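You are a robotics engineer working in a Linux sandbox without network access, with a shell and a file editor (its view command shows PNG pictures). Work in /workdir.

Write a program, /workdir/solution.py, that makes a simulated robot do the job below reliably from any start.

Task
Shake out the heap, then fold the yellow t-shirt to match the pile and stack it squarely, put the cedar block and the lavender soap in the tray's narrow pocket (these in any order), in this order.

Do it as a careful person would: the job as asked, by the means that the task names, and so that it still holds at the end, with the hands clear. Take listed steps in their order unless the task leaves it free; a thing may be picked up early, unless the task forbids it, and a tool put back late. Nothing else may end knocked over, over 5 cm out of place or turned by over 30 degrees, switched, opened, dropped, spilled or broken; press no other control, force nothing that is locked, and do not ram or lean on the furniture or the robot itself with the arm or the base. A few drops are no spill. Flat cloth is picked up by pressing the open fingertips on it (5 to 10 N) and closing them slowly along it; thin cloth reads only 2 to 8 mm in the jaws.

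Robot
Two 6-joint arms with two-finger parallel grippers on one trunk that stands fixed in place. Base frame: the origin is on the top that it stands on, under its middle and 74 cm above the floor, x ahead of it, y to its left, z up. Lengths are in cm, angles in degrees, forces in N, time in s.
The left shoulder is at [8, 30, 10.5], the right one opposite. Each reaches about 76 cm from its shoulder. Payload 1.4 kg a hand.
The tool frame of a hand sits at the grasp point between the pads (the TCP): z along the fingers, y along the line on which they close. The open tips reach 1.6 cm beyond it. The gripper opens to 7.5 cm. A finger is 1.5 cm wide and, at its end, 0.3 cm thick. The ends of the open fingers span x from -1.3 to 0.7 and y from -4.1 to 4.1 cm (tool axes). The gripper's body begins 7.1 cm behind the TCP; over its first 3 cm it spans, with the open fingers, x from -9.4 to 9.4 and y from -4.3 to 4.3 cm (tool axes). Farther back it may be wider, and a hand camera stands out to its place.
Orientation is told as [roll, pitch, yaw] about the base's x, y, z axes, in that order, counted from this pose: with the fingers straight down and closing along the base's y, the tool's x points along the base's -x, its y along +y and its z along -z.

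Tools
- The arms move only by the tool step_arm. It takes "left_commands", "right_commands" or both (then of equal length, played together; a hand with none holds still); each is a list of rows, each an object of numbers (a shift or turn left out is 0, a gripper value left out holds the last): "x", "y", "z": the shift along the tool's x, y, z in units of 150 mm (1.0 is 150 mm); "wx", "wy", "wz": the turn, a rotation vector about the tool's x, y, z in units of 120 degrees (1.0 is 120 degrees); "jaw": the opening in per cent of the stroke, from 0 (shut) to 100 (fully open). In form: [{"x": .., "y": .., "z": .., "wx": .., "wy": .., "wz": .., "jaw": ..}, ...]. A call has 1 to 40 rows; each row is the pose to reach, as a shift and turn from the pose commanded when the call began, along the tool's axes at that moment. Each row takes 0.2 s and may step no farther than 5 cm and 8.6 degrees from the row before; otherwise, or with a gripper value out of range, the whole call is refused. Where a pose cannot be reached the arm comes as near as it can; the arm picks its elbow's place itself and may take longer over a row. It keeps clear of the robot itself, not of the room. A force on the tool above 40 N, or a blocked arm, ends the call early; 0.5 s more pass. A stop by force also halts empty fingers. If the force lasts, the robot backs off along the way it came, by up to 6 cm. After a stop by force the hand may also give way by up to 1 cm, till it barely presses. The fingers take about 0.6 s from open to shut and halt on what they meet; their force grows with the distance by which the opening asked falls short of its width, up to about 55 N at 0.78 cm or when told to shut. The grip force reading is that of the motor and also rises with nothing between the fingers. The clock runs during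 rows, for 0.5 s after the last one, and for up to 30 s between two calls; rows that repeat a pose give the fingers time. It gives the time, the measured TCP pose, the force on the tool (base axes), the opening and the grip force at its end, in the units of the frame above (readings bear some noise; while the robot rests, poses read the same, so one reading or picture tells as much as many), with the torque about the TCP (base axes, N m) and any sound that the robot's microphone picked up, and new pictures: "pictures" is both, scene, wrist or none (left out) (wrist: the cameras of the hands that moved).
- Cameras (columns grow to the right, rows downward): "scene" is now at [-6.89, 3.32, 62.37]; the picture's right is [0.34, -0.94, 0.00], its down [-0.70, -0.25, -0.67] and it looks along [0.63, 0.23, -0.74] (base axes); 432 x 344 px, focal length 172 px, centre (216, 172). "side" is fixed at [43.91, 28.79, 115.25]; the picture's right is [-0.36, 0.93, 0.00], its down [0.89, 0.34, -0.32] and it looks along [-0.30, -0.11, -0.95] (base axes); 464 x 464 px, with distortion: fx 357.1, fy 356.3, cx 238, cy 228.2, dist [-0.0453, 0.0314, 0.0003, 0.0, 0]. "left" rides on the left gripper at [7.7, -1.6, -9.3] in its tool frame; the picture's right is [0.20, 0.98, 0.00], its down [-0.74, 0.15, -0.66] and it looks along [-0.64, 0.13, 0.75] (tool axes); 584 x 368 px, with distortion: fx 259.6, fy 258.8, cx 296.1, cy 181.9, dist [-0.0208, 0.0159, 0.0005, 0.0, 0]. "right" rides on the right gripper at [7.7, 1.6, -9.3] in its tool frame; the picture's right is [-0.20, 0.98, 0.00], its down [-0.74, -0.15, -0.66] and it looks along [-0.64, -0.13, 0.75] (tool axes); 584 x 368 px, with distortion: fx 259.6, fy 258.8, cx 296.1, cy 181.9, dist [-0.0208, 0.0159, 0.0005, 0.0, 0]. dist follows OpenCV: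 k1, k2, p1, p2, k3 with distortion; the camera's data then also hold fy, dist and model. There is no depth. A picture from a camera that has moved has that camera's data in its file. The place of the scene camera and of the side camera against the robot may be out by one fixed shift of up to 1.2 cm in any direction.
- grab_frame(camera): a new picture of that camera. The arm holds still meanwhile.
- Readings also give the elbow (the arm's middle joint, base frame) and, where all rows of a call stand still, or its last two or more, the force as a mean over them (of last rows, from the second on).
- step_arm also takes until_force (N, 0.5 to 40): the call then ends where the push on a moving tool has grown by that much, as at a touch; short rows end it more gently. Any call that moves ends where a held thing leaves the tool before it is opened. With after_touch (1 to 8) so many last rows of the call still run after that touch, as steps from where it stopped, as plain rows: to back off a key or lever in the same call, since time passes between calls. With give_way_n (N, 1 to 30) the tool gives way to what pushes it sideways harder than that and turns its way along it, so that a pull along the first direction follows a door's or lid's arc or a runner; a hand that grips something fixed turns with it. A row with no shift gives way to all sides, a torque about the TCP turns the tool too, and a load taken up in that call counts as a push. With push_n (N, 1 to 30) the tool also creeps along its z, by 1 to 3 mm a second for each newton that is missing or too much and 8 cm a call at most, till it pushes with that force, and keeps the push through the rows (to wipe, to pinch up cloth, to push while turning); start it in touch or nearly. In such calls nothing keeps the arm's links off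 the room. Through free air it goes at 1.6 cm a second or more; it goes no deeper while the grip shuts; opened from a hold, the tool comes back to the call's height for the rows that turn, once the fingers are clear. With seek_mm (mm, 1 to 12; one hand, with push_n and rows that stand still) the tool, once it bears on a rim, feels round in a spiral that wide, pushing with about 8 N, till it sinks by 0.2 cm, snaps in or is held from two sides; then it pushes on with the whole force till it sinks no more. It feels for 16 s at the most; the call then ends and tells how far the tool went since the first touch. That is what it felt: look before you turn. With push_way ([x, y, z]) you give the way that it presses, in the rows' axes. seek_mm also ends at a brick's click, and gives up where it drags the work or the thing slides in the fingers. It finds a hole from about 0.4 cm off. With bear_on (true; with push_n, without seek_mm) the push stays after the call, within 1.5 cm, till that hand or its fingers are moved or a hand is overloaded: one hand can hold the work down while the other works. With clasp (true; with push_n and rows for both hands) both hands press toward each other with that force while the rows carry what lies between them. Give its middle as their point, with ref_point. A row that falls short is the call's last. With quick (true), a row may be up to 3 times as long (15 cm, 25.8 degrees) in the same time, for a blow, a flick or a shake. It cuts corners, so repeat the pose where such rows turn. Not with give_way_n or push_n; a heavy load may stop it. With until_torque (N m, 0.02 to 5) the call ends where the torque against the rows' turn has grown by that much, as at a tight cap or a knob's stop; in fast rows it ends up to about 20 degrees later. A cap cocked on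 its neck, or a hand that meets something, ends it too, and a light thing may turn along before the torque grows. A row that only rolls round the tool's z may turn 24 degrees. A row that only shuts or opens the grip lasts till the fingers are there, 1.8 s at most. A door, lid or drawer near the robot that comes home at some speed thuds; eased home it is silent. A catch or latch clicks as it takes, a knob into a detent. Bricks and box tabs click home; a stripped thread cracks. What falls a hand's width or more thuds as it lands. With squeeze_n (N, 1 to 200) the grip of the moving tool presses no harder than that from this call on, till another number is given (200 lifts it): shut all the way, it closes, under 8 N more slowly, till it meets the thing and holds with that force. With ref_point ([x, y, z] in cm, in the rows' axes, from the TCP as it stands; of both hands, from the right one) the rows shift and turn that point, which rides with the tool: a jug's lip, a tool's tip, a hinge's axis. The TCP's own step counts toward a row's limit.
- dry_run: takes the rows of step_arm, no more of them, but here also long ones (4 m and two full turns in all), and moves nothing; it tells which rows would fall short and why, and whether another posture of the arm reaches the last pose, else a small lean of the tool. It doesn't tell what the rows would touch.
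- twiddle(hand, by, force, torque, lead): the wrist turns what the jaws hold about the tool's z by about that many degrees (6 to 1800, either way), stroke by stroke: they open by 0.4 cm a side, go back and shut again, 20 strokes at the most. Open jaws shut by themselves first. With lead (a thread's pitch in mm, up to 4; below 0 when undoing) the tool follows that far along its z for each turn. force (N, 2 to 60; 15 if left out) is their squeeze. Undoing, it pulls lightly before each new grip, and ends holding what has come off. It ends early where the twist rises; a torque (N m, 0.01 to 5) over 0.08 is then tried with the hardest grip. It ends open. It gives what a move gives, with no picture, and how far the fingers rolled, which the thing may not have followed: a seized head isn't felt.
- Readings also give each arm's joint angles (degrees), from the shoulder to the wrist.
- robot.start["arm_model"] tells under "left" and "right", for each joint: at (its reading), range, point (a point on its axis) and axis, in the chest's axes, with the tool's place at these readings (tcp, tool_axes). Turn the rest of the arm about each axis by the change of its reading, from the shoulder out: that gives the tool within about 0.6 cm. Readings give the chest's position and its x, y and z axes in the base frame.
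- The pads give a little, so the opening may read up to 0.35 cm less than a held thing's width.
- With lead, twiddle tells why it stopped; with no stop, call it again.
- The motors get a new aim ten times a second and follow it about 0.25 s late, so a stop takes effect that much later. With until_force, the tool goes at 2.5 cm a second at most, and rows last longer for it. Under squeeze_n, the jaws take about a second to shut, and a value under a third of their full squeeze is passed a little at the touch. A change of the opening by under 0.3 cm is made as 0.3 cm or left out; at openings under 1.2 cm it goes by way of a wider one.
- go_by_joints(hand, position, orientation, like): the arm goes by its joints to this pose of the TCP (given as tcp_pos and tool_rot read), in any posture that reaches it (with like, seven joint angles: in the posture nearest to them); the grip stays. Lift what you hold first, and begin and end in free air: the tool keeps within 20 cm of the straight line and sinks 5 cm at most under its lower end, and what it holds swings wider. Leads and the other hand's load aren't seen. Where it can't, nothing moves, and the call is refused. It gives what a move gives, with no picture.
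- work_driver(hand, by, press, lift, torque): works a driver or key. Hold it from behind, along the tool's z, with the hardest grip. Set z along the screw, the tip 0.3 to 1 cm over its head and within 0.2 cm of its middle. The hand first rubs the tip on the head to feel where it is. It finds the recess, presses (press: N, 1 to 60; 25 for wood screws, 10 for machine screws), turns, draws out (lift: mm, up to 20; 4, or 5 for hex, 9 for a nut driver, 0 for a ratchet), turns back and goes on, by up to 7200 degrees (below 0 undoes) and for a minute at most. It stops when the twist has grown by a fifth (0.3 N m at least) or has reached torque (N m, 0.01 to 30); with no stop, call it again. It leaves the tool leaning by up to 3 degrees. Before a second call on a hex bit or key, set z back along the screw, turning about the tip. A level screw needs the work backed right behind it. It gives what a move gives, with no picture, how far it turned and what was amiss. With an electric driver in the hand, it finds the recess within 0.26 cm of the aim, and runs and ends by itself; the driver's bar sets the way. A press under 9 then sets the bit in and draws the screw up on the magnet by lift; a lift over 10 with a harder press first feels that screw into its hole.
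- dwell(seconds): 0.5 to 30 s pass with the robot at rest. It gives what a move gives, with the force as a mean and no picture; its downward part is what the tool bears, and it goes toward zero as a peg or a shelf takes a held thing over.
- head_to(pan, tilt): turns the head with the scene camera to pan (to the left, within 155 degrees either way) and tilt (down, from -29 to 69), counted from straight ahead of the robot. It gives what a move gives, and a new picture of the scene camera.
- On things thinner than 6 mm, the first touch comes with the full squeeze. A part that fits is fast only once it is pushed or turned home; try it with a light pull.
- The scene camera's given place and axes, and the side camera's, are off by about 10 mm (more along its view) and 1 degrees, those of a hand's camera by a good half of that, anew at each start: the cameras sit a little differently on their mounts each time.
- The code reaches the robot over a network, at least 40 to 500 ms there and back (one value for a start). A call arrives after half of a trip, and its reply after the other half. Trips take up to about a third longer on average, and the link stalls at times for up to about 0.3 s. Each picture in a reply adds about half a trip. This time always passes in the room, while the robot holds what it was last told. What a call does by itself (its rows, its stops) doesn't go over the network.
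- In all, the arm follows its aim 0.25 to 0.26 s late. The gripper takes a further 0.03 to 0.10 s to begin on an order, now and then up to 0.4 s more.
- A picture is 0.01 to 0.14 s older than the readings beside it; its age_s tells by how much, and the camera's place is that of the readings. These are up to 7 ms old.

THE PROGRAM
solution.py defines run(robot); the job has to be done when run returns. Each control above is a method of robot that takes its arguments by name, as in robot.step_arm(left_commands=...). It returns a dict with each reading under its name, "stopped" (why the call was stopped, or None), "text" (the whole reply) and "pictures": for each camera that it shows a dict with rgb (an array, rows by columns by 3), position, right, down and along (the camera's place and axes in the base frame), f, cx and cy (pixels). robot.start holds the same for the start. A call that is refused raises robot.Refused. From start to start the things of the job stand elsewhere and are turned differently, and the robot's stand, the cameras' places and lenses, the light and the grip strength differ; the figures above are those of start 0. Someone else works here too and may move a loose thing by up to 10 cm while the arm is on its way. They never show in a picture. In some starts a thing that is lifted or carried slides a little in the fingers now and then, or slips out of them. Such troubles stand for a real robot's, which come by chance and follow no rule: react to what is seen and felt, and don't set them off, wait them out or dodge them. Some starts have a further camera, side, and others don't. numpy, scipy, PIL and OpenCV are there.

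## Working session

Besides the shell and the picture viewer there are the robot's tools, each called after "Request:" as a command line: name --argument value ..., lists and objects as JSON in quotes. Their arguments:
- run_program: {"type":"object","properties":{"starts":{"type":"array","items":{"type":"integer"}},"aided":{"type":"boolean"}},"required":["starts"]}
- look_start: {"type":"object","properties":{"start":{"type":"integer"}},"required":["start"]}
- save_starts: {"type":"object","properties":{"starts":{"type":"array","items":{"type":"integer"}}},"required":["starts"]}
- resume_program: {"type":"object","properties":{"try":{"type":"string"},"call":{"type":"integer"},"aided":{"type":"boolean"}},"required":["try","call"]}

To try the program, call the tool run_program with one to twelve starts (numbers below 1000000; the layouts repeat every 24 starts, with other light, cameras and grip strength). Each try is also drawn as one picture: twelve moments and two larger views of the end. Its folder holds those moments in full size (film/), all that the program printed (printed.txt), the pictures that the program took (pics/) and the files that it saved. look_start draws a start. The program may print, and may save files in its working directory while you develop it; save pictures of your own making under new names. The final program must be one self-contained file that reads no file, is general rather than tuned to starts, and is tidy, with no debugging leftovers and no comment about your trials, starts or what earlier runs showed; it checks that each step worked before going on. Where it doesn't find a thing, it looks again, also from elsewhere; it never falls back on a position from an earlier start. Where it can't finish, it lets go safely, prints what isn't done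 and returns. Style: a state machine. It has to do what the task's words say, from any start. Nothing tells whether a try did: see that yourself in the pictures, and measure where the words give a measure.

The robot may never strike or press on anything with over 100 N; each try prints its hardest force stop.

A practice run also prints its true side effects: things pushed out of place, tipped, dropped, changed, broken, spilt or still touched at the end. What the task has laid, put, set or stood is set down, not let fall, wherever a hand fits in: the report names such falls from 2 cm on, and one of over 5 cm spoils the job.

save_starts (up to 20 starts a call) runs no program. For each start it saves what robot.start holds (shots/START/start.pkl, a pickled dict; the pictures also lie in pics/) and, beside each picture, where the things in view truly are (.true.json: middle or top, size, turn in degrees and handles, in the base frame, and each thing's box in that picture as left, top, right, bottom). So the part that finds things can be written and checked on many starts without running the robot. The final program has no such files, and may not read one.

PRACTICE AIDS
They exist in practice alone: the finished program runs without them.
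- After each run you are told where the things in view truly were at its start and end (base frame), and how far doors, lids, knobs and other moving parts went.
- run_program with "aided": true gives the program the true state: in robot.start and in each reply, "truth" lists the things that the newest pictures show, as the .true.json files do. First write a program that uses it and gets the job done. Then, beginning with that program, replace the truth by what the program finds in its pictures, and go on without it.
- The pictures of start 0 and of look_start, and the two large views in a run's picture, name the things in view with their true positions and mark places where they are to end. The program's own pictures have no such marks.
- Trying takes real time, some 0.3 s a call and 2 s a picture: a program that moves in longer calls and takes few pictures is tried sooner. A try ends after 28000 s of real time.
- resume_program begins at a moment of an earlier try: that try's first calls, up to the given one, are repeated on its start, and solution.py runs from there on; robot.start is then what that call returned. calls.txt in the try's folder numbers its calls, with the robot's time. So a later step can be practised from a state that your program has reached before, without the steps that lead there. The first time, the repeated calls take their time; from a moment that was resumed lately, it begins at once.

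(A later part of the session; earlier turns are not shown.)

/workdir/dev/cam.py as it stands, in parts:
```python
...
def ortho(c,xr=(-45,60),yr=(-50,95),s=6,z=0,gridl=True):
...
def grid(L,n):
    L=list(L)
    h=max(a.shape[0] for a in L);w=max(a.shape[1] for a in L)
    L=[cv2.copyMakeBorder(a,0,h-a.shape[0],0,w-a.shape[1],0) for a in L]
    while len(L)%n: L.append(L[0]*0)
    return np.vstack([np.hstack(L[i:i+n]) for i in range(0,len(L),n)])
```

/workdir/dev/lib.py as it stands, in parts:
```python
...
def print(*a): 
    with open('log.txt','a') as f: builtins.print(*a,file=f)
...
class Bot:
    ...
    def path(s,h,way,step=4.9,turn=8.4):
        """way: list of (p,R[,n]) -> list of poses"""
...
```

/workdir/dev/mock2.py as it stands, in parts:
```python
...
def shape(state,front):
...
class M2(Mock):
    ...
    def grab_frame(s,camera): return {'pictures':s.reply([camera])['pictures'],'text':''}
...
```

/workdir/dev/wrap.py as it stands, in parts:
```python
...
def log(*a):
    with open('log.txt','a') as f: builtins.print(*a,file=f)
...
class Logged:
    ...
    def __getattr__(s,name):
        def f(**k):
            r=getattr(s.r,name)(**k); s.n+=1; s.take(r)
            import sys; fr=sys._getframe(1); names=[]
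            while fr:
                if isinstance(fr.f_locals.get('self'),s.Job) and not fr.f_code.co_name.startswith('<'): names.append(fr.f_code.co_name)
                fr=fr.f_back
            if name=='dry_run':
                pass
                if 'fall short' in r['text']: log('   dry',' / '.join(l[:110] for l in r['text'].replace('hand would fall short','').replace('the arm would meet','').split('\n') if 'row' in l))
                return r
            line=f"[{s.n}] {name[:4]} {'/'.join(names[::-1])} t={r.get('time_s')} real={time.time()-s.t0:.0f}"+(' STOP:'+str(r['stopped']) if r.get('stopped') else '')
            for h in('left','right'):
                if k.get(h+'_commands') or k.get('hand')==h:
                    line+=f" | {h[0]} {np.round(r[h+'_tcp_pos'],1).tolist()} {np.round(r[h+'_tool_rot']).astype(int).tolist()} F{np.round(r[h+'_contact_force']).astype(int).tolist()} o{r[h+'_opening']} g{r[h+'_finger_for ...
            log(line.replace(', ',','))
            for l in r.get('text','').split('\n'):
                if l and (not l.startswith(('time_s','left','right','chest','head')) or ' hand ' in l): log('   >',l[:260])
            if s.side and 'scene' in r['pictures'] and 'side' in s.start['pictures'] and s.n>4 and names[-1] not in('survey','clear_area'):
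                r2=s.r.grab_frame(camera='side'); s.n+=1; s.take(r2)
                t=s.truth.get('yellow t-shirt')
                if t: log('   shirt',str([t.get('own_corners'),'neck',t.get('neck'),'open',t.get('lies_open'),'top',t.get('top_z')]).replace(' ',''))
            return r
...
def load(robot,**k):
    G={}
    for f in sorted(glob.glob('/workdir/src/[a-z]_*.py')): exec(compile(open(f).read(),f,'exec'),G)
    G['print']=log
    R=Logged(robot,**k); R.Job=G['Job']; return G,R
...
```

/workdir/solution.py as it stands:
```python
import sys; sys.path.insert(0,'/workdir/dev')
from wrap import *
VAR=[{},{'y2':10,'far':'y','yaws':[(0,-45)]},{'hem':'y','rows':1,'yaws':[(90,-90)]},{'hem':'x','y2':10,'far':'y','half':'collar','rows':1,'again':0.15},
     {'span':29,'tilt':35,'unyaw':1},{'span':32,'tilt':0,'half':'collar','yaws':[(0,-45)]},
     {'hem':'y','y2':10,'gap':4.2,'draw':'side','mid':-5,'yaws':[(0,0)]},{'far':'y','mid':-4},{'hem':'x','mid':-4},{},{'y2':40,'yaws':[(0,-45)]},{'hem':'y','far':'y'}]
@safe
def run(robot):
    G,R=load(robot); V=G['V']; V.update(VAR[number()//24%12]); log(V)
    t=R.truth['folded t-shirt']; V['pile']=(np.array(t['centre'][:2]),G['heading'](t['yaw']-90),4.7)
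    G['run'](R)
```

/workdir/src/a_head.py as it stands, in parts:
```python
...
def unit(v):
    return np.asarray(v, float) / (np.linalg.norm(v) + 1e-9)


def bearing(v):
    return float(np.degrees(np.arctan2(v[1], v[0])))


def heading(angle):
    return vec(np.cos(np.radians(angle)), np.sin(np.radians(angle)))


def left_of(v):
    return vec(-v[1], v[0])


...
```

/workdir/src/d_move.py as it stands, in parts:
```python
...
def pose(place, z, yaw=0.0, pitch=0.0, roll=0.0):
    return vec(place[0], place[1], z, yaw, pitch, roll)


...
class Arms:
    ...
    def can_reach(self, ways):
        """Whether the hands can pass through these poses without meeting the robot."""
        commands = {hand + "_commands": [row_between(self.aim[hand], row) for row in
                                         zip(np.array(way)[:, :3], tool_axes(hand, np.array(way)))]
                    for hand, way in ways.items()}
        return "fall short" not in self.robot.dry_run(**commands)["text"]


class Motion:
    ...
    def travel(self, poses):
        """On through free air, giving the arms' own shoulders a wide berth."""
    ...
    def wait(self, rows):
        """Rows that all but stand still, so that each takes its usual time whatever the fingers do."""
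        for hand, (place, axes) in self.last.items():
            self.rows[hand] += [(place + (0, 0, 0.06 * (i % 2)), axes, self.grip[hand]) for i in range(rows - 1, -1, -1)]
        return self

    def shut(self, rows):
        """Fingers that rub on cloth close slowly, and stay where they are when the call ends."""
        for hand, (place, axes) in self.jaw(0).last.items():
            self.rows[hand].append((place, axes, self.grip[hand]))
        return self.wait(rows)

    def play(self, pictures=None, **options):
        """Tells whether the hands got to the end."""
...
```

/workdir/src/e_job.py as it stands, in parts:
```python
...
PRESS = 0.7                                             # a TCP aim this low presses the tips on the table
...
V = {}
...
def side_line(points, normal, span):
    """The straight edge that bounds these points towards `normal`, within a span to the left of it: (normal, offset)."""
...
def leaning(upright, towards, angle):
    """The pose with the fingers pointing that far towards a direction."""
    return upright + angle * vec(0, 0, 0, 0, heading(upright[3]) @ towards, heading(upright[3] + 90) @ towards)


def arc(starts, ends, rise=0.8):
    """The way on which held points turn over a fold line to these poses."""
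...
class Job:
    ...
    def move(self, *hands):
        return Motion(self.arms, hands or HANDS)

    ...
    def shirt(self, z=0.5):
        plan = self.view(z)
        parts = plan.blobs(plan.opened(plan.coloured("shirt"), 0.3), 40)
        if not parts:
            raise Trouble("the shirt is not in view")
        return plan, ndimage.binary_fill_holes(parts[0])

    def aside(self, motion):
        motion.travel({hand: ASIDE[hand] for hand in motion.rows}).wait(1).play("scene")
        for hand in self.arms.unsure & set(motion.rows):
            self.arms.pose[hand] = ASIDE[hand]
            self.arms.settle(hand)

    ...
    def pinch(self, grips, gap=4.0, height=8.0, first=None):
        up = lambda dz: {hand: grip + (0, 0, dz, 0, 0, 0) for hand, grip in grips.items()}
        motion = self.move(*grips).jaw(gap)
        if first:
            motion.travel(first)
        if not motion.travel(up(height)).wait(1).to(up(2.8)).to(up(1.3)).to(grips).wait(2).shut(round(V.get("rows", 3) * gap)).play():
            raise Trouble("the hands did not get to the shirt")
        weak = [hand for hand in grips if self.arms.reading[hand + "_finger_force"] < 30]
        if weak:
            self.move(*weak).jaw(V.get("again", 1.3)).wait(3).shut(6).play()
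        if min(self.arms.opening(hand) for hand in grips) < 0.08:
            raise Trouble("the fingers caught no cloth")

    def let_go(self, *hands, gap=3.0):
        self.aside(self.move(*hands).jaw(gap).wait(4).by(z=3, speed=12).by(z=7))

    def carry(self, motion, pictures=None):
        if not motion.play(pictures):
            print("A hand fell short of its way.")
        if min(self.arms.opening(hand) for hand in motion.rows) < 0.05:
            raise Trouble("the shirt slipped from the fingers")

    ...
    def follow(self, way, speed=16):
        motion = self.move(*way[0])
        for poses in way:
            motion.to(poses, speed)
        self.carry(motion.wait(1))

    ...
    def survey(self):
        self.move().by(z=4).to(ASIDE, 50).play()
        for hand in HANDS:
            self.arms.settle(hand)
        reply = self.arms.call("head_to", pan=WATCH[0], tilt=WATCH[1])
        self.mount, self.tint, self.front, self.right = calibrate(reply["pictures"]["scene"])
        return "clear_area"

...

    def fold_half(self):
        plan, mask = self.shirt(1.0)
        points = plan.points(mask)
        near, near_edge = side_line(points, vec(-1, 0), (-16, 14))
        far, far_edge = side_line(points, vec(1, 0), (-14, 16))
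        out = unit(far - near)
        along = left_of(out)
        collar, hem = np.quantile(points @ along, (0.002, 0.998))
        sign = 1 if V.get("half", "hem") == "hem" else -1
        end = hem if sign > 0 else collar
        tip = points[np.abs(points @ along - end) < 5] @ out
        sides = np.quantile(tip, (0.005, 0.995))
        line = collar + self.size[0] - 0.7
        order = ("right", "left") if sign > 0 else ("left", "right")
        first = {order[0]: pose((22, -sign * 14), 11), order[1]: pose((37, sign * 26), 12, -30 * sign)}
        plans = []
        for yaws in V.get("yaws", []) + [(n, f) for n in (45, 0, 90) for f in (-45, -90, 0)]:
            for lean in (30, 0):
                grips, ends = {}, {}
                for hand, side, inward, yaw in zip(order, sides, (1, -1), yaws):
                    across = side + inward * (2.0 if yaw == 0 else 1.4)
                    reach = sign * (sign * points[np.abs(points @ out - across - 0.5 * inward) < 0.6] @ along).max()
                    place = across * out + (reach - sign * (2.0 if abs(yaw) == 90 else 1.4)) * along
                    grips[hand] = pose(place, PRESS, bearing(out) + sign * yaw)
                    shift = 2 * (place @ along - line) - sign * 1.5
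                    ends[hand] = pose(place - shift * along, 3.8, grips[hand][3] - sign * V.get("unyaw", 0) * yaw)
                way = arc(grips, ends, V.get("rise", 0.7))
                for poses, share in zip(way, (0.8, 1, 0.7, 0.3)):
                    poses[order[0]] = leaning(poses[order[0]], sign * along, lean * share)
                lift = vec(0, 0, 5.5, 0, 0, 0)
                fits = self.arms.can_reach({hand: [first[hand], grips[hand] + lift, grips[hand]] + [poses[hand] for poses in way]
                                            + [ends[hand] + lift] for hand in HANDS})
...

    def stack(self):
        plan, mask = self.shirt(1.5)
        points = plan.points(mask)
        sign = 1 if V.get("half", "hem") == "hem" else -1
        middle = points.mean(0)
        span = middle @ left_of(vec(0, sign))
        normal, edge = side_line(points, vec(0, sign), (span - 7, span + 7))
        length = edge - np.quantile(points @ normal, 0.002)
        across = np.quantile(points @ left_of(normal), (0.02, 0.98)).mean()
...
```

View /workdir/out/a.png

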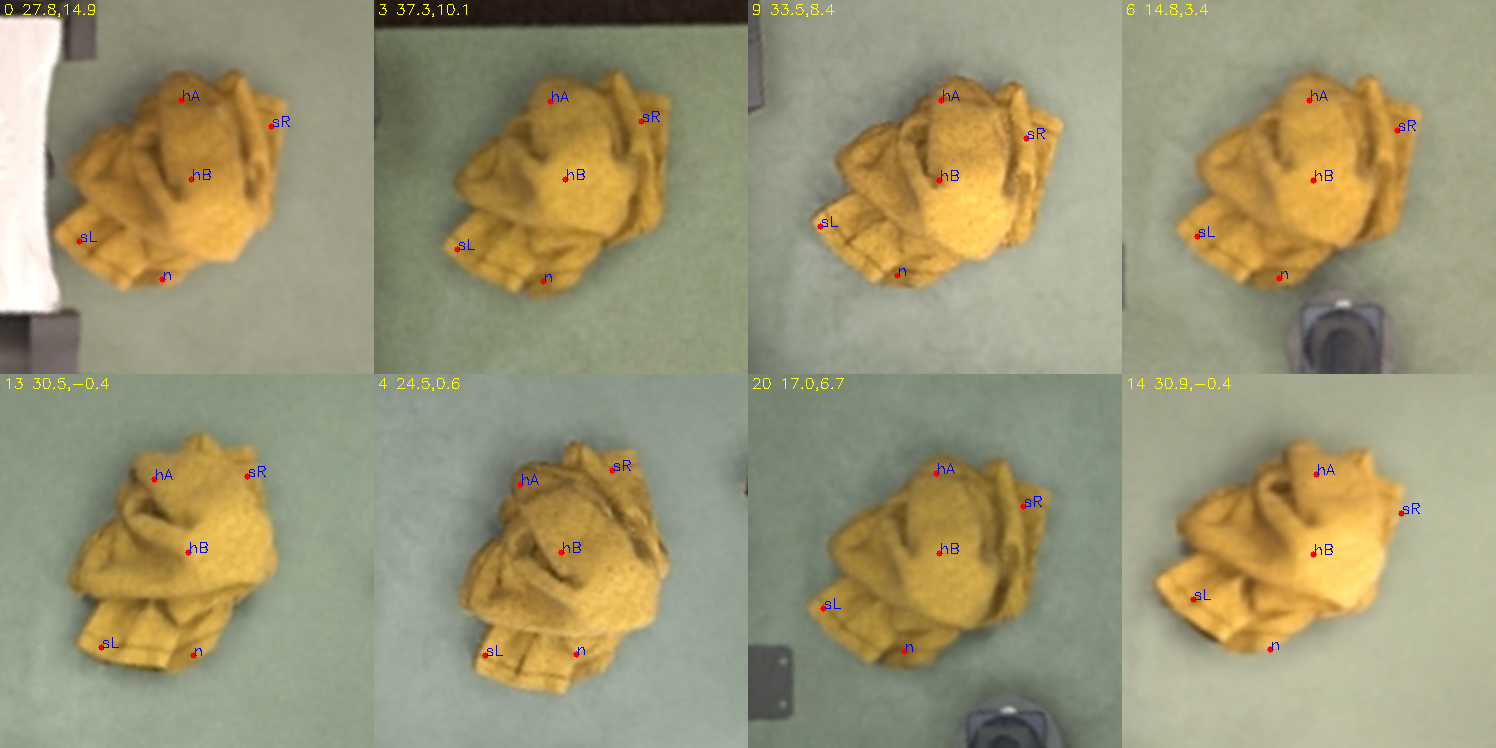

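```bash
cd /workdir; tail -32 runs/015_start196/calls.txt | head -16 | cut -c1-160; cat dev/mock2.py | head -60
```

```text
58 111.3 s step_arm
59 111.7 s grab_frame
60 115.8 s step_arm
61 119.4 s step_arm
62 119.8 s grab_frame
63 130.4 s step_arm
64 138.1 s step_arm
65 140.3 s step_arm
66 143.9 s step_arm
67 144.3 s grab_frame
68 150.7 s step_arm
69 155.1 s step_arm
70 159.1 s step_arm
71 159.4 s grab_frame
72 159.9 s dry_run
73 160.1 s dry_run
"""Mock with drawn pictures: python3 mock2.py START  (checks logic, row limits, reach)"""
import sys; sys.path.insert(0,'/workdir/dev')
from mock import *
import cv2, cam
def shape(state,front):
    # polygons in base frame
    hx=min(front-5,37)
    if state=='spread': return [(hx,19.6),(hx,-11.6),(hx-26,-11.6),(hx-26,-17),(hx-34,-15),(hx-34,24),(hx-26,26),(hx-26,19.6)]
    if state=='fold_near': return [(15,23.5),(15,-3),(9,-6),(9,-13),(15,-16),(26,-19),(36,-19),(46,-16),(54,-13),(52,-6),(46.3,-3),(46.3,23.5)]
    if state=='draw_in': return [(21,23.5),(21,-17),(26,-19),(36,-19),(46,-16),(54,-13),(52,-6),(46.3,-3),(46.3,23.5)]
    g=float(np.clip(front-36,11,16))
    if state=='fold_far': return [(g,20),(g,-21),(g+5,-22.5),(g+15,-22.5),(g+25,-20),(g+33,-16),(g+31,-9),(g+25.3,-6),(g+25.3,20)]
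    if state=='fold_half': return [(g,20),(g,-22),(g+19,-22),(g+19,20)]
    if state=='stack': return [(g,0),(g,-22),(g+19,-22),(g+19,0)]
class M2(Mock):
    def __init__(s,i):
        Mock.__init__(s,i); s.pic=cam.load('/workdir/runs/009_start13/pics/003_scene.png')
    def reply(s,pics=()):
        s.st['stopped']=None
        r=Mock.reply(s,[p for p in pics if p!='scene'])
        if 'scene' in pics:
            fr=sys._getframe(1);names=[];job=None
            while fr:
                if type(fr.f_locals.get('self')).__name__=='Job': names.append(fr.f_code.co_name); job=fr.f_locals['self']; G=fr.f_globals
                fr=fr.f_back
            r['pictures']['scene']=s.pic
            if job is not None and not hasattr(job,'_patched'):
                job._patched=True; job.take=lambda *a,**k:0; view=job.view
                def v(*a,**k):
                    fr=sys._getframe(1);names=[]
                    while fr:
                        if fr.f_locals.get('self') is job: names.append(fr.f_code.co_name)
                        fr=fr.f_back
                    poly=shape(names[-1],job.front)
                    if poly:
                        P=G['Picture'](s.pic,job.mount); im=s.pic['rgb'].copy()
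                        col=im[tuple(P.pixels([20,-12,0])[::-1].astype(int))].astype(float)
                        cv2.fillPoly(im,[P.pixels([(10,40,0),(52,40,0),(52,-40,0),(10,-40,0)]).astype(np.int32)],col.tolist())
                        cv2.fillPoly(im,[(P.pixels(np.c_[poly,np.full(len(poly),.5)])*8).astype(np.int32)],np.clip(col*np.exp([.29,0,-.57])*1.2,0,255).tolist(),shift=3)
                        job.arms.reading=dict(job.arms.reading,pictures={'scene':dict(s.pic,rgb=im)})
                    return view(*a,**k)
                job.view=v
        return r
    def grab_frame(s,camera): return {'pictures':s.reply([camera])['pictures'],'text':''}
    def step_arm(s,**k):
        r=Mock.step_arm(s,**k); r['left_finger_force']=r['right_finger_force']=50; return r
    def dry_run(s,**k): return {'text':'ok'}
if __name__=='__main__':
    i=int(sys.argv[1]);d=f'/tmp/mock_start{i}';os.makedirs(d,exist_ok=True);os.chdir(d)
    if os.path.exists('log.txt'): os.remove('log.txt')
    m=M2(i);runpy.run_path(sys.argv[2] if len(sys.argv)>2 else '/workdir/solution.py')['run'](m);print('mock time',m.st['time_s'])
```

```bash
cd /workdir; cp src/e_job.py dev/e_job_015.py; python3 - <<'E'
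import re
s=open('src/e_job.py').read()
a=s.index('    def fold_half(self):'); b=s.index('    def stack(self):')
s=s[:a]+'''    def fold_half(self):
        plan, mask = self.shirt(1.0)
        points = plan.points(mask)
        near, near_edge = side_line(points, vec(-1, 0), (-16, 14))
        far, far_edge = side_line(points, vec(1, 0), (-14, 16))
        out = unit(far - near)
        along = left_of(out)
        collar, hem = np.quantile(points @ along, (0.002, 0.998))
        middle = lambda at: np.quantile(points[np.abs(points @ along - at) < 2] @ out, (0.005, 0.995)).mean()
        across = middle(hem - 3.5)
        hem = (points[np.abs(points @ out - across) < 1] @ along).max()
        grip = pose(across * out + (hem - 1.2) * along, PRESS, bearing(out))
        line = collar + self.size[0] - 0.7
        end = pose(middle(collar + 6) * out + (2 * line - hem + 1.2 + 1.5) * along, 3.8, grip[3])
        print("half", collar, hem, grip, end)
        self.pinch({"left": grip}, height=6)
        way = arc({"left": grip}, {"left": end}, V.get("rise", 0.3))
        for part in (way[:2], way[2:3], way[3:4], way[4:]):
            self.follow(part, 16)
            self.robot.grab_frame(camera="scene")
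        self.let_go("left")
        return "stack"

'''+s[b:]
s=s.replace('''        weak = [hand for hand in grips if self.arms.reading[hand + "_finger_force"] < 30]
        if weak:
            self.move(*weak).jaw(V.get("again", 1.3)).wait(3).shut(6).play()
''','').replace('round(V.get("rows", 3) * gap)','V.get("rows", 4)')
s=s.replace('return "clear_area"','return V.get("state", "clear_area")')
open('src/e_job.py','w').write(s)
E
cat > solution.py <<'E'
import sys; sys.path.insert(0,'/workdir/dev')
from wrap import *
@safe
def run(robot):
    G,R=load(robot); V=G['V']; V.update(state='fold_half'); log(V)
    import json
    t=[x for x in json.load(open('/workdir/shots/%d/pics/000_side.true.json'%(196%24)))['things']+json.load(open('/workdir/shots/%d/pics/000_scene.true.json'%(196%24)))['things'] if x['name']=='folded t-shirt' and x['centre'][2]>2.5][0]
    V['pile']=(np.array(t['centre'][:2]),G['heading'](t['yaw']-90),4.7)
    G['run'](R)
E
sed -i "s/and 'side' in s.start\['pictures'\] and s.n>4/and s.n>4/" dev/wrap.py; python3 dev/mock2.py 4; cut -c1-200 /tmp/mock_start4/log.txt | tail -30
```

```text
mock time 39.8
[3] go_b survey t=4.7 real=0 | r [24.0,-42.0,15.0] [0,0,0] F[0,0,-1] o7.5 g0
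[4] head survey t=5.9 real=0
half -22.06969498407649 19.722928856048657 [24.97386642 18.82314839  0.7         0.68569637  0.          0.        ] [ 25.25868638 -16.46121749   3.8          0.68569637   0.
   0.        ]
[5] step fold_half/pinch t=9.6 real=0 | l [25.0,18.8,0.7] [0,0,1] F[1,-1,0] o0.5 g50
[6] step fold_half/follow/carry t=11.5 real=0 | l [25.0,10.0,7.3] [0,0,1] F[1,-1,0] o0.5 g50
[7] grab fold_half t=None real=0
   shirt [[[31.5,4.3,0.1],[25.3,0.6,0.1],[15.9,7.5,0.1],[32.7,-4.1,0.1]],'neck',[16.0,-0.8,0.5],'open',0.21,'top',11.1]
[9] step fold_half/follow/carry t=13.0 real=0 | l [25.1,1.2,8.3] [0,0,1] F[1,-1,0] o0.5 g50
[10] grab fold_half t=None real=0
   shirt [[[31.5,4.3,0.1],[25.3,0.6,0.1],[15.9,7.5,0.1],[32.7,-4.1,0.1]],'neck',[16.0,-0.8,0.5],'open',0.21,'top',11.1]
[12] step fold_half/follow/carry t=14.5 real=0 | l [25.2,-7.6,7.8] [0,0,1] F[1,-1,0] o0.5 g50
[13] grab fold_half t=None real=0
   shirt [[[31.5,4.3,0.1],[25.3,0.6,0.1],[15.9,7.5,0.1],[32.7,-4.1,0.1]],'neck',[16.0,-0.8,0.5],'open',0.21,'top',11.1]
[15] step fold_half/follow/carry t=16.4 real=0 | l [25.3,-16.5,3.8] [-5,-2,1] F[1,-1,0] o0.5 g50
[16] grab fold_half t=None real=0
   shirt [[[31.5,4.3,0.1],[25.3,0.6,0.1],[15.9,7.5,0.1],[32.7,-4.1,0.1]],'neck',[16.0,-0.8,0.5],'open',0.21,'top',11.1]
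[18] step fold_half/let_go/aside t=20.3 real=0 | l [24.0,42.0,15.0] [0,0,0] F[1,-1,0] o3.0 g50
   shirt [[[31.5,4.3,0.1],[25.3,0.6,0.1],[15.9,7.5,0.1],[32.7,-4.1,0.1]],'neck',[16.0,-0.8,0.5],'open',0.21,'top',11.1]
[20] step stack/pinch t=24.6 real=0 | l [23.6,-1.9,0.7] [0,-35,3] F[1,-1,0] o0.5 g50
[21] step stack/carry t=30.5 real=0 | l [15.6,57.4,28.7] [0,-35,90] F[1,-1,0] o0.5 g50
   shirt [[[31.5,4.3,0.1],[25.3,0.6,0.1],[15.9,7.5,0.1],[32.7,-4.1,0.1]],'neck',[16.0,-0.8,0.5],'open',0.21,'top',11.1]
[23] step stack/carry t=34.4 real=1 | l [36.6,57.4,7.1] [0,-35,90] F[1,-1,0] o0.5 g50
   shirt [[[31.5,4.3,0.1],[25.3,0.6,0.1],[15.9,7.5,0.1],[32.7,-4.1,0.1]],'neck',[16.0,-0.8,0.5],'open',0.21,'top',11.1]
[25] step stack t=36.7 real=1 | l [36.6,57.4,17.1] [0,-35,90] F[1,-1,0] o5.500000000000001 g50
   shirt [[[31.5,4.3,0.1],[25.3,0.6,0.1],[15.9,7.5,0.1],[32.7,-4.1,0.1]],'neck',[16.0,-0.8,0.5],'open',0.21,'top',11.1]
[27] step stack t=38.6 real=1 | l [32.0,15.0,16.0] [0,-1,-20] F[1,-1,0] o5.500000000000001 g50
   shirt [[[31.5,4.3,0.1],[25.3,0.6,0.1],[15.9,7.5,0.1],[32.7,-4.1,0.1]],'neck',[16.0,-0.8,0.5],'open',0.21,'top',11.1]
[29] head stack t=39.8 real=1
   shirt [[[31.5,4.3,0.1],[25.3,0.6,0.1],[15.9,7.5,0.1],[32.7,-4.1,0.1]],'neck',[16.0,-0.8,0.5],'open',0.21,'top',11.1]
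```

Request:
resume_program --try "015_start196" --call 71 --aided true

```text
start 196: the program ran to its end; ended at 214 s after 30 calls; force stops 0; side effects: none; picture: runs/016_start196/film.png
truly, at the start (base frame, cm): yellow t-shirt middle [24.5, 0.6, 3.2], its own corners (two of the hem, then the upper outer ends) [[31.5, 4.3, 0.1], [25.3, 0.6, 0.1], [15.9, 7.5, 0.1], [32.7, -4.1, 0.1]], the middle of its top edge [16.0, -0.8, 0.5], 21% lying open; cedar block middle [32.2, -18.3, 1.0], turned 82.0 degrees; tray's narrow pocket top [9.9, 58.2, 0.4], turned 90.0 degrees; lavender soap middle [24.0, -23.9, 1.0], turned 102.0 degrees; folded t-shirt middle [27.5, 58.3, 3.6], turned 90.0 degrees; folded t-shirt middle [26.7, 58.2, 1.5], turned 89.0 degrees; drawer tray middle [24.1, 58.1, 1.3], turned 90.0 degrees
truly, at the end (base frame, cm): yellow t-shirt middle [26.2, 57.3, 6.4], its own corners (two of the hem, then the upper outer ends) [[23.5, 52.8, 5.7], [21.3, 63.0, 4.8], [17.9, 53.7, 4.9], [23.1, 58.3, 6.7]], the middle of its top edge [17.1, 54.9, 5.2], 27% lying open; cedar block middle [36.2, -34.8, 1.0], turned 93.0 degrees; tray's narrow pocket top [9.9, 58.2, 0.4], turned 90.0 degrees; lavender soap middle [26.2, -35.0, 1.0], turned 109.0 degrees
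```

```bash
cd /workdir; cut -c1-200 runs/016_start196/log.txt | tail -28; ls runs/016_start196/pics | grep png | tr '\n' ' '; cat > dev/strip.py <<'E'
"""strip.py RUNDIR cam x0 x1 y0 y1 z scale ncol [first] : ortho views of all pictures of a camera"""
import sys,glob
from cam import *
d,c=sys.argv[1:3]; x0,x1,y0,y1,z,S=map(float,sys.argv[3:9]); n=int(sys.argv[9]); sl=eval('slice(%s)'%sys.argv[10].replace(':',',')) if len(sys.argv)>10 else slice(None)
L=[]
for f in sorted(glob.glob(f'/workdir/runs/{d}/pics/*_{c}.png'))[sl]:
    a=ortho(load(f),(x0,x1),(y0,y1),S,z,False); cv2.putText(a,f.split('/')[-1][:3],(3,14),0,.5,(0,255,255),1); L.append(a)
cv2.imwrite('/workdir/out/a.png',grid(L,n))
E
cd dev; python3 strip.py 016_start196 side 2 48 -32 76 2 4.5 3
```

```text
[7] grab fold_half t=None real=43
   > taken
   shirt [[[15.3,3.8,1.6],[23.0,9.8,7.8],[16.4,-15.8,2.3],[23.3,-17.2,0.7]],'neck',[21.6,-24.6,0.2],'open',0.42,'top',7.8]
[9] step fold_half/follow/carry t=174.5 real=59 | l [20.8,-2.0,8.5] [-1,0,1] F[-3,4,-1] o0.29 g55
[10] grab fold_half t=None real=62
   > taken
   shirt [[[15.0,0.9,1.1],[23.6,0.6,8.7],[16.4,-15.8,2.3],[23.3,-17.2,0.7]],'neck',[21.6,-24.6,0.2],'open',0.36,'top',8.7]
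[12] step fold_half/follow/carry t=176.8 real=76 | l [21.1,-10.8,8.2] [-1,0,1] F[-2,5,-2] o0.29 g55
[13] grab fold_half t=None real=79
   > taken
   shirt [[[13.9,-6.0,1.7],[24.2,-8.6,8.6],[16.4,-15.8,2.3],[23.3,-17.2,0.7]],'neck',[21.6,-24.6,0.2],'open',0.31,'top',8.6]
[15] step fold_half/follow/carry t=179.6 real=97 | l [21.4,-19.6,4.3] [-8,-2,1] F[-2,6,0] o0.29 g55
[16] grab fold_half t=None real=100
   > taken
   shirt [[[14.0,-10.7,2.3],[24.6,-17.9,5.4],[16.3,-18.0,1.0],[23.3,-17.7,0.6]],'neck',[21.6,-24.9,0.2],'open',0.26,'top',5.4]
[18] step fold_half/let_go/aside t=184.8 real=129 | l [23.8,42.1,14.8] [1,0,0] F[-2,-1,-1] o3.0 g0
   shirt [[[14.0,-10.7,2.2],[25.1,-19.9,5.9],[16.4,-17.9,1.1],[23.3,-17.7,0.7]],'neck',[21.6,-24.9,0.2],'open',0.26,'top',5.9]
[20] step stack/pinch t=194.5 real=193 | l [20.4,-6.8,2.1] [-3,-37,4] F[0,1,3] o0.74 g29
[21] step stack/carry t=200.5 real=242 | l [16.1,57.0,27.9] [0,-34,89] F[0,0,1] o0.67 g26
   shirt [[[14.9,49.8,18.6],[20.6,63.0,5.6],[17.6,53.6,6.4],[16.1,57.1,14.0]],'neck',[16.1,55.2,7.2],'open',0.12,'top',30.8]
[23] step stack/carry t=205.1 real=281 | l [35.1,57.3,7.4] [2,-35,89] F[-4,-2,1] o0.69 g26
   shirt [[[23.6,52.9,5.8],[21.3,63.0,4.8],[18.1,53.7,4.9],[23.4,58.3,6.6]],'neck',[17.3,54.9,5.3],'open',0.26,'top',10.9]
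[25] step stack t=208.5 real=307 | l [35.9,57.5,16.6] [1,-35,89] F[-3,-2,-2] o5.54 g0
   shirt [[[23.5,52.8,5.7],[21.3,63.0,4.8],[17.9,53.7,4.9],[23.1,58.3,6.7]],'neck',[17.1,54.9,5.2],'open',0.27,'top',10.3]
[27] step stack t=211.2 real=311 | l [31.9,15.1,15.9] [0,-1,-20] F[-3,2,-2] o5.54 g0
   shirt [[[23.5,52.8,5.7],[21.3,63.0,4.8],[17.9,53.7,4.9],[23.1,58.3,6.7]],'neck',[17.1,54.9,5.2],'open',0.27,'top',10.3]
[29] head stack t=213.7 real=314
   shirt [[[23.5,52.8,5.7],[21.3,63.0,4.8],[17.9,53.7,4.9],[23.1,58.3,6.7]],'neck',[17.1,54.9,5.2],'open',0.27,'top',10.3]
092_side.png 096_scene.png 099_scene.png 100_side.png 102_scene.png 103_side.png 105_scene.png 106_side.png 108_scene.png 109_side.png 110_scene.png 111_side.png 114_left.png 114_scene.png 115_side.png 116_left.png 116_scene.png 117_side.png 118_left.png 118_scene.png 119_side.png 120_left.png 120_scene.png 121_side.png 122_scene.png 123_side.png 
```

View /workdir/out/a.png

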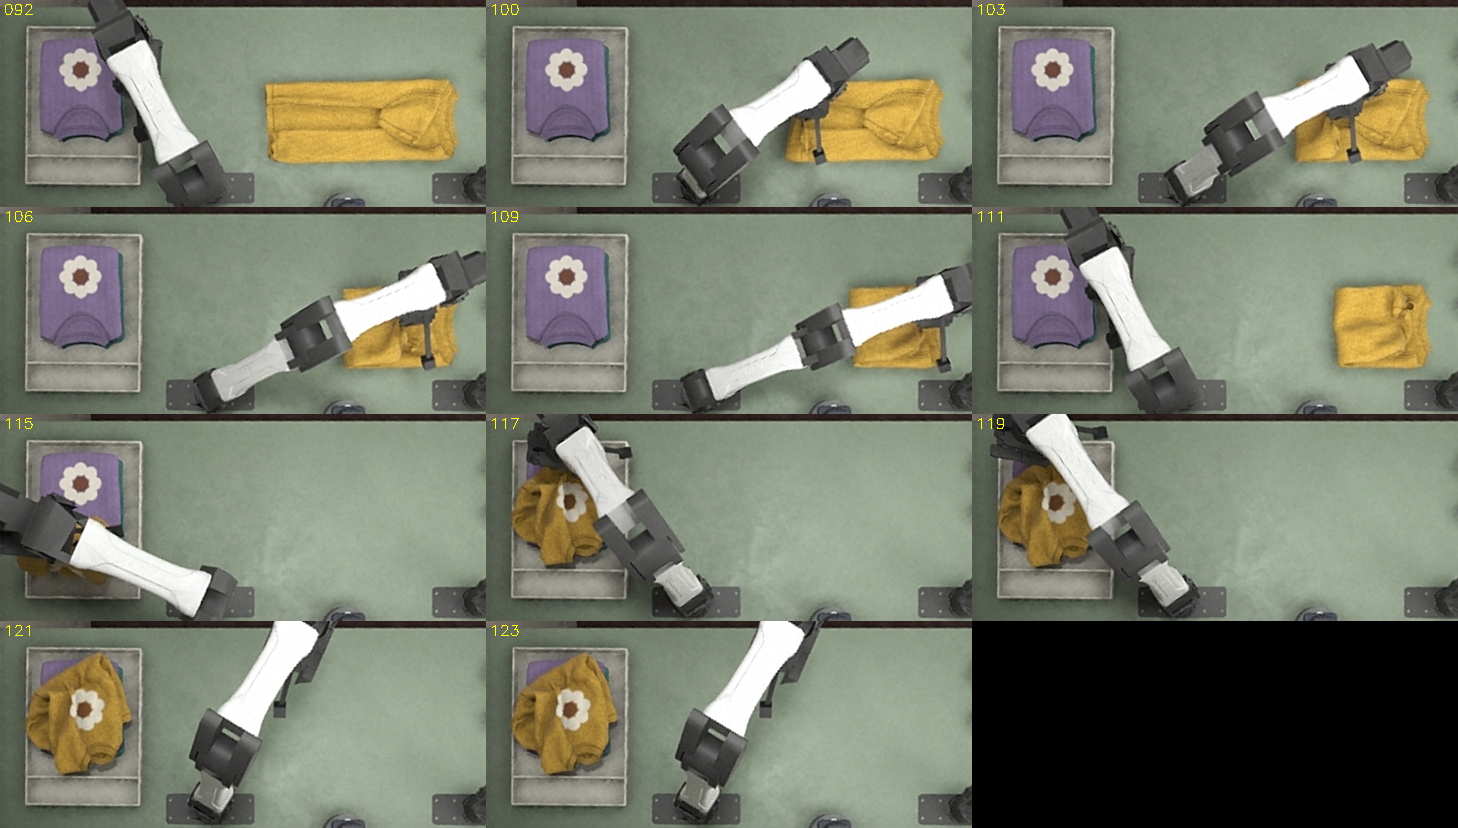

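```bash
cd /workdir; python3 - <<'E'
import sys; sys.path.insert(0,'dev')
from cam import *
d='runs/016_start196/'
L=[]
for f in ['pics/099_scene','pics/102_scene','pics/105_scene','pics/110_scene']:
    a=cv2.imread(d+f+'.png')[110:270,170:340]; L.append(cv2.resize(a,None,fx=2.2,fy=2.2,interpolation=cv2.INTER_CUBIC))
top=grid(L,4)
M=[cv2.resize(cv2.imread(d+'pics/114_scene.png')[90:260,0:200],None,fx=2.16,fy=2.16,interpolation=cv2.INTER_CUBIC),cv2.imread(d+'pics/114_left.png')[:,50:560],cv2.imread(d+'pics/116_left.png')[:,50:560]]
bot=np.hstack([m[:366] for m in M])
w=max(top.shape[1],bot.shape[1])
cv2.imwrite('out/a.png',np.vstack([cv2.copyMakeBorder(x,0,0,0,w-x.shape[1],0) for x in (top,bot)]))
E
ls runs/016_start196/film
```

```text
00_0s.png
01_19s.png
02_38s.png
03_62s.png
04_81s.png
05_111s.png
06_138s.png
07_165s.png
08_177s.png
09_194s.png
10_209s.png
11_214s.png
```

View /workdir/out/a.png

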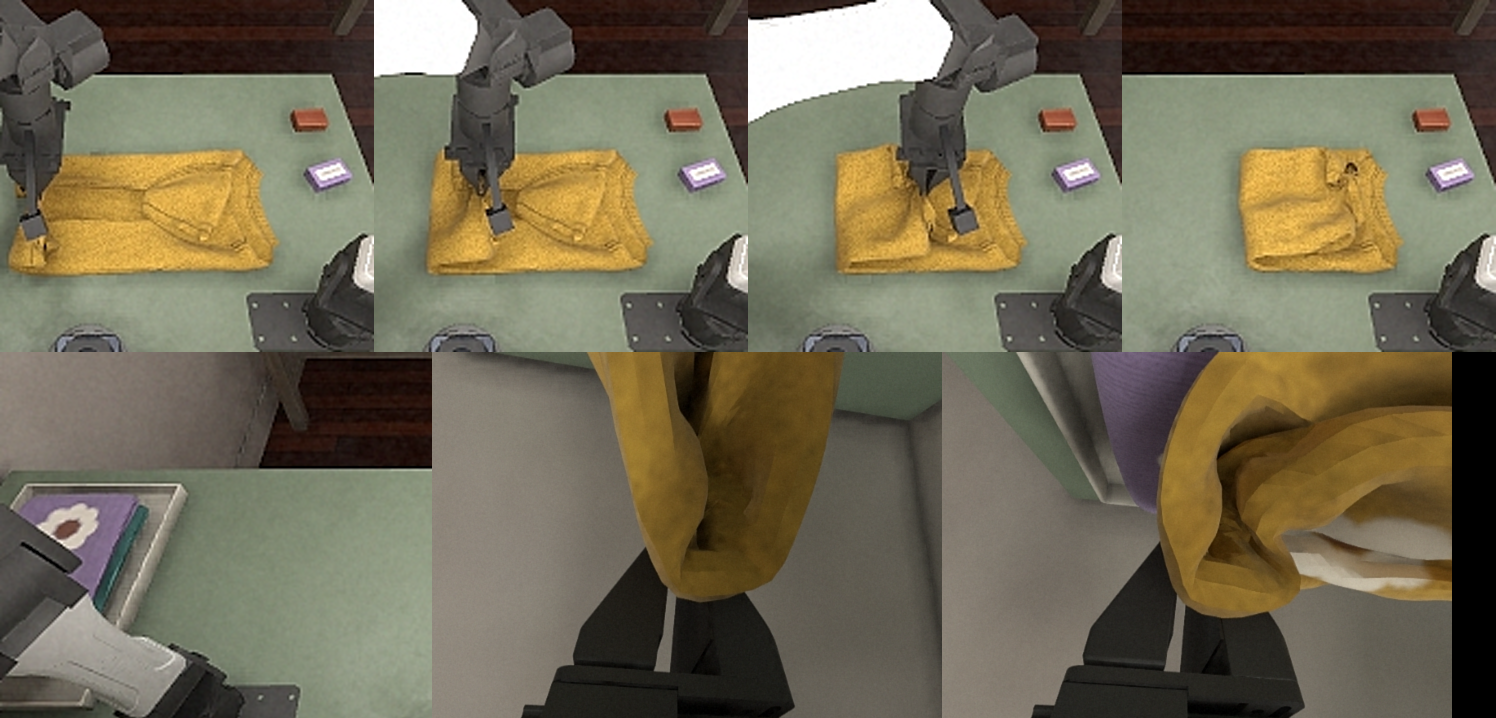

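View /workdir/runs/016_start196/film.png

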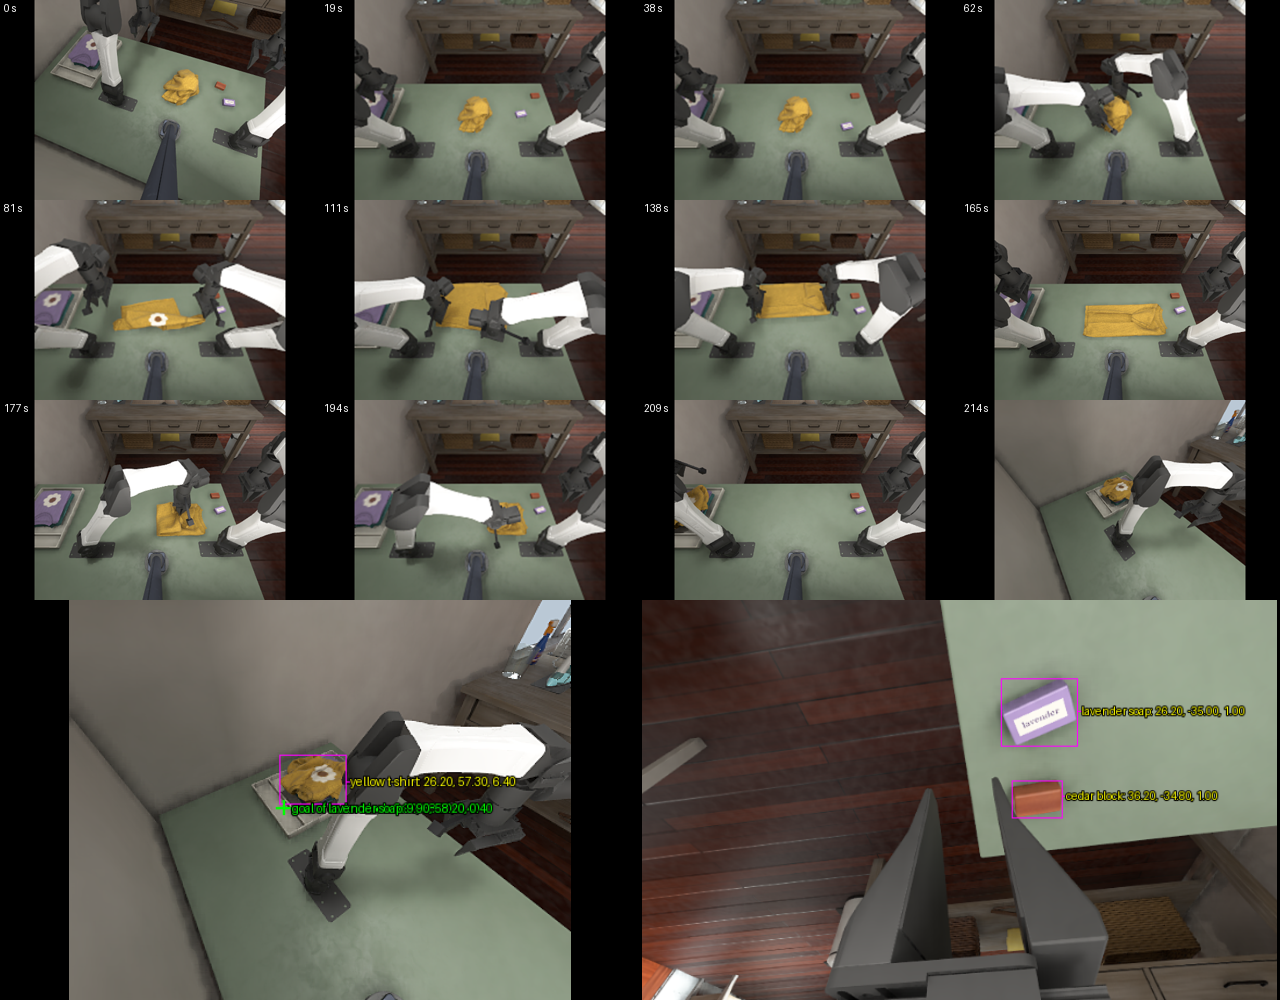

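```bash
cd /workdir
cat > dev/exp017.py <<'E'
def snap(self):
    self.robot.grab_frame(camera="scene")
def fold_half(self):
    plan, mask = self.shirt(1.0)
    points = plan.points(mask)
    near, near_edge = side_line(points, vec(-1, 0), (-16, 14))
    far, far_edge = side_line(points, vec(1, 0), (-14, 16))
    out = unit(far - near)
    along = left_of(out)
    collar, hem = np.quantile(points @ along, (0.002, 0.998))
    sides = np.quantile(points[np.abs(points @ along - hem) < 5] @ out, (0.005, 0.995))
    line = collar + self.size[0] - 0.7
    first = {"right": pose((22, -14), 11), "left": pose((37, 26), 12, -30)}
    for yaws, last, lean in (((45, 0), (0, 0), 20), ((45, 0), (20, 0), 20), ((0, 0), (0, 0), 30), ((45, 0), (45, 0), 20)):
        grips, ends = {}, {}
        for hand, side, inward, yaw, y2 in zip(("right", "left"), sides, (1, -1), yaws, last):
            across = side + inward * (2.0 if yaw == 0 else 1.4)
            reach = (points[np.abs(points @ out - across - 0.5 * inward) < 0.6] @ along).max()
            place = across * out + (reach - 1.4) * along
            grips[hand] = pose(place, PRESS, bearing(out) + yaw)
            ends[hand] = pose(place - (2 * (place @ along - line) - 2.5) * along, 3.8, bearing(out) + y2)
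        way = arc(grips, ends, 0.6)
        for poses, share in zip(way, (0.8, 1, 0.7, 0.3)):
            poses["right"] = leaning(poses["right"], along, lean * share)
        lift = vec(0, 0, 5.5, 0, 0, 0)
        fits = self.arms.can_reach({hand: [first[hand], grips[hand] + lift, grips[hand]] + [poses[hand] for poses in way] + [ends[hand] + lift] for hand in HANDS})
        print("half", yaws, last, lean, fits, np.round(grips["right"][:2], 1), np.round(grips["left"][:2], 1), np.round(ends["right"][:2], 1))
        if fits: break
    self.pinch(grips, height=5.5, first=first)
    self.follow(way[:3], 22); snap(self)
    self.follow(way[3:], 22)
    self.aside(self.move().jaw(3).wait(4).by(z=3, speed=12).by(z=3).to({"right": pose((21, -23), 12), "left": pose((37, 5), 14, -30)}, 40))
    return "flip"
def flip(self):
    plan, mask = self.shirt(1.5)
    points = plan.points(mask)
    middle = points.mean(0)
    normal, edge = side_line(points, vec(0, 1), (-middle[0] - 7, -middle[0] + 7))
    out = -left_of(normal)
    sides = np.quantile(points[points @ normal > edge - 6] @ out, (0.005, 0.995))
    length = edge - np.quantile(points @ normal, 0.002)
    grips = {hand: pose(side * out + inward * 2.0 * out + (edge - 1.8) * normal, PRESS, bearing(out) + yaw)
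             for hand, side, inward, yaw in zip(("right", "left"), sides, (1, -1), (30, 0))}
    print("flip", grips, length)
    self.pinch(grips, gap=6, height=7, first={"right": pose((20, -18), 12), "left": pose((36, 14), 13, -10)})
    span = np.linalg.norm((grips["left"] - grips["right"])[:2])
    mid = (grips["left"] + grips["right"])[:2] / 2
    both = lambda p, z, a, pitch=0: {h: leaning(pose(vec(*p) + SIDE[h] * span / 2 * heading(a), z, a + (15 if h == "right" else 0)), vec(1, 0), pitch) for h in HANDS}
    m = self.move().to(both(mid + (0, -2), 8, 0), 12).to(both(mid + (0, -8), 17, 0), 12).to(both(mid + (2, -12), 25, 10), 12).to(both((24, -6), 27, 45), 15).to(both((22, 0), 27, 90), 15)
    self.carry(m.wait(2)); snap(self)
    hang = length - 1
    m = self.move()
    for s, z in ((0, hang), (0.38 * hang, 0.72 * hang), (0.7 * hang, 0.42 * hang), (hang - 2, 4.2), (hang, 2.8)):
        m.to(both((21 + s, 0), z, 90), 12)
    self.carry(m.wait(1))
    self.let_go(gap=4)
    return "tray"
def tray(self):
    g = pose((32, 45.6), 2.4, 0)
    up = vec(0, 0, 8, 0, 0, 0)
    self.move("left").jaw(2.6).travel({"left": g + up}).wait(1).play("both")
    self.move("left").to({"left": g}, 12).wait(1).shut(4).play("both")
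    self.move("left").by(x=4, y=-3, speed=6).play(until_force=20)
    self.move("left").wait(2).play("both")
    self.move("left").jaw(2.6).wait(4).by(z=9).play("both")
    return None
Job.fold_half, Job.flip, Job.tray = fold_half, flip, tray
E
cat > solution.py <<'E'
import sys; sys.path.insert(0,'/workdir/dev')
from wrap import *
@safe
def run(robot):
    G,R=load(robot); V=G['V']; V.update(state='fold_half'); log(V)
    exec(compile(open('/workdir/dev/exp017.py').read(),'exp','exec'),G)
    G['run'](R)
E
sed -i "s/if state=='stack'/if state in('stack','flip')/" dev/mock2.py
python3 - <<'E'
s=open('/workdir/dev/wrap.py').read()
s=s.replace("if l and (not l.startswith(('time_s',","if l and (not l.startswith(('taken','time_s',")
s=s.replace("""            log(line.replace(', ',','))""","""            if name!='grab_frame': log(line.replace(', ',','))""")
open('/workdir/dev/wrap.py','w').write(s)
E
python3 dev/mock2.py 4; grep -v shirt /tmp/mock_start4/log.txt | cut -c1-200 | tail -24
```

```text
mock time 45.6
{'state': 'fold_half'}
[1] step survey t=1.7 real=0 | l [24.0,42.0,15.0] [0,0,0] F[1,-1,0] o7.5 g50 | r [24.0,-42.0,15.0] [0,0,0] F[0,0,-1] o7.5 g50
[2] go_b survey t=3.2 real=0 | l [24.0,42.0,15.0] [0,0,0] F[1,-1,0] o7.5 g0
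[3] go_b survey t=4.7 real=0 | r [24.0,-42.0,15.0] [0,0,0] F[0,0,-1] o7.5 g0
[4] head survey t=5.9 real=0
half (45, 0) (0, 0) 20 True [17.1 18.4] [32.7 18.6] [ 17.5 -15.2]
[6] step fold_half/pinch t=10.4 real=0 | l [32.7,18.6,0.7] [0,0,1] F[1,-1,0] o0.5 g50 | r [17.1,18.4,0.7] [3,-4,46] F[0,0,-1] o0.5 g50
[7] step fold_half/follow/carry t=12.5 real=0 | l [32.9,1.8,13.1] [-2,-1,1] F[1,-1,0] o0.5 g50 | r [17.3,1.6,13.1] [13,-5,23] F[0,0,-1] o0.5 g50
[10] step fold_half/follow/carry t=14.6 real=0 | l [33.1,-15.1,3.8] [-10,-6,1] F[1,-1,0] o0.5 g50 | r [17.5,-15.2,3.8] [0,0,1] F[0,0,-1] o0.5 g50
[11] step fold_half/aside t=18.3 real=0 | l [24.0,42.0,15.0] [0,0,0] F[1,-1,0] o3.0 g50 | r [24.0,-42.0,15.0] [0,0,0] F[0,0,-1] o3.0 g50
flip {'right': array([17.41703496, -2.16507223,  0.7       , 32.8671402 ,  0.        ,
        0.        ]), 'left': array([32.45056414, -1.41215028,  0.7       ,  2.8671402 ,  0.        ,
        0.        ])} 21.837935243850037
[13] step flip/pinch t=22.4 real=0 | l [32.4,-1.4,0.7] [0,0,3] F[1,-1,0] o0.5 g50 | r [17.4,-2.2,0.7] [0,0,33] F[0,0,-1] o0.5 g50
[14] step flip/carry t=28.7 real=1 | l [20.8,7.8,26.3] [-30,20,66] F[1,-1,0] o0.5 g50 | r [22.0,-7.5,27.0] [-19,-15,107] F[0,0,-1] o0.5 g50
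[17] step flip/carry t=33.2 real=1 | l [41.8,7.5,2.8] [-21,12,88] F[1,-1,0] o0.5 g50 | r [41.8,-7.5,2.8] [0,0,105] F[0,0,-1] o0.5 g50
[18] step flip/let_go/aside t=37.1 real=1 | l [24.0,42.0,15.0] [0,0,0] F[1,-1,0] o4.0 g50 | r [24.0,-42.0,15.0] [0,0,0] F[0,0,-1] o4.0 g50
[20] step tray t=38.2 real=1 | l [32.0,45.6,10.4] [0,0,0] F[1,-1,0] o2.6 g50
[22] step tray t=40.9 real=1 | l [32.0,45.6,2.4] [0,0,0] F[1,-1,0] o0.5 g50
[24] step tray t=42.6 real=1 | l [36.0,42.6,2.4] [0,0,0] F[1,-1,0] o0.5 g50
[25] step tray t=43.7 real=1 | l [36.0,42.6,2.4] [0,0,0] F[1,-1,0] o0.5 g50
[27] step tray t=45.6 real=1 | l [36.0,42.6,11.4] [0,0,0] F[1,-1,0] o2.6 g50MOCK: falls short left 6.7 [22.          7.52618581 27.        ] [-22.84930793  28.60909837  84.10060677] [ 43.87043994 -31.5546152  108.77001356  67.26118799  83.65882322
 117.        ]
MOCK: falls short left 7.3 [21.          7.52618581 20.83793524] [-24.20627696  31.56318193  83.06359039] [ 44.95707448 -40.44944909 129.18674491  52.81363907  82.80512306
 117.        ]
```

```bash
cd /workdir; python3 - <<'E'
s=open('dev/exp017.py').read()
s=s.replace('(1, -1), (30, 0))}','(1, -1), (20, -20))}').replace('a + (15 if h == "right" else 0)','a + (20 - a / 4 if h == "right" else -20 - a / 9)')
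s=s.replace('both((22, 0), 27, 90)','both((23, 7), 27, 90)').replace('both((21 + s, 0), z, 90)','both((21 + s, 7), z, 90)').replace('both((24, -6), 27, 45)','both((25, -2), 27, 45)')
open('dev/exp017.py','w').write(s)
E
python3 dev/mock2.py 4 | cut -c1-200
```

```text
mock time 44.8
```

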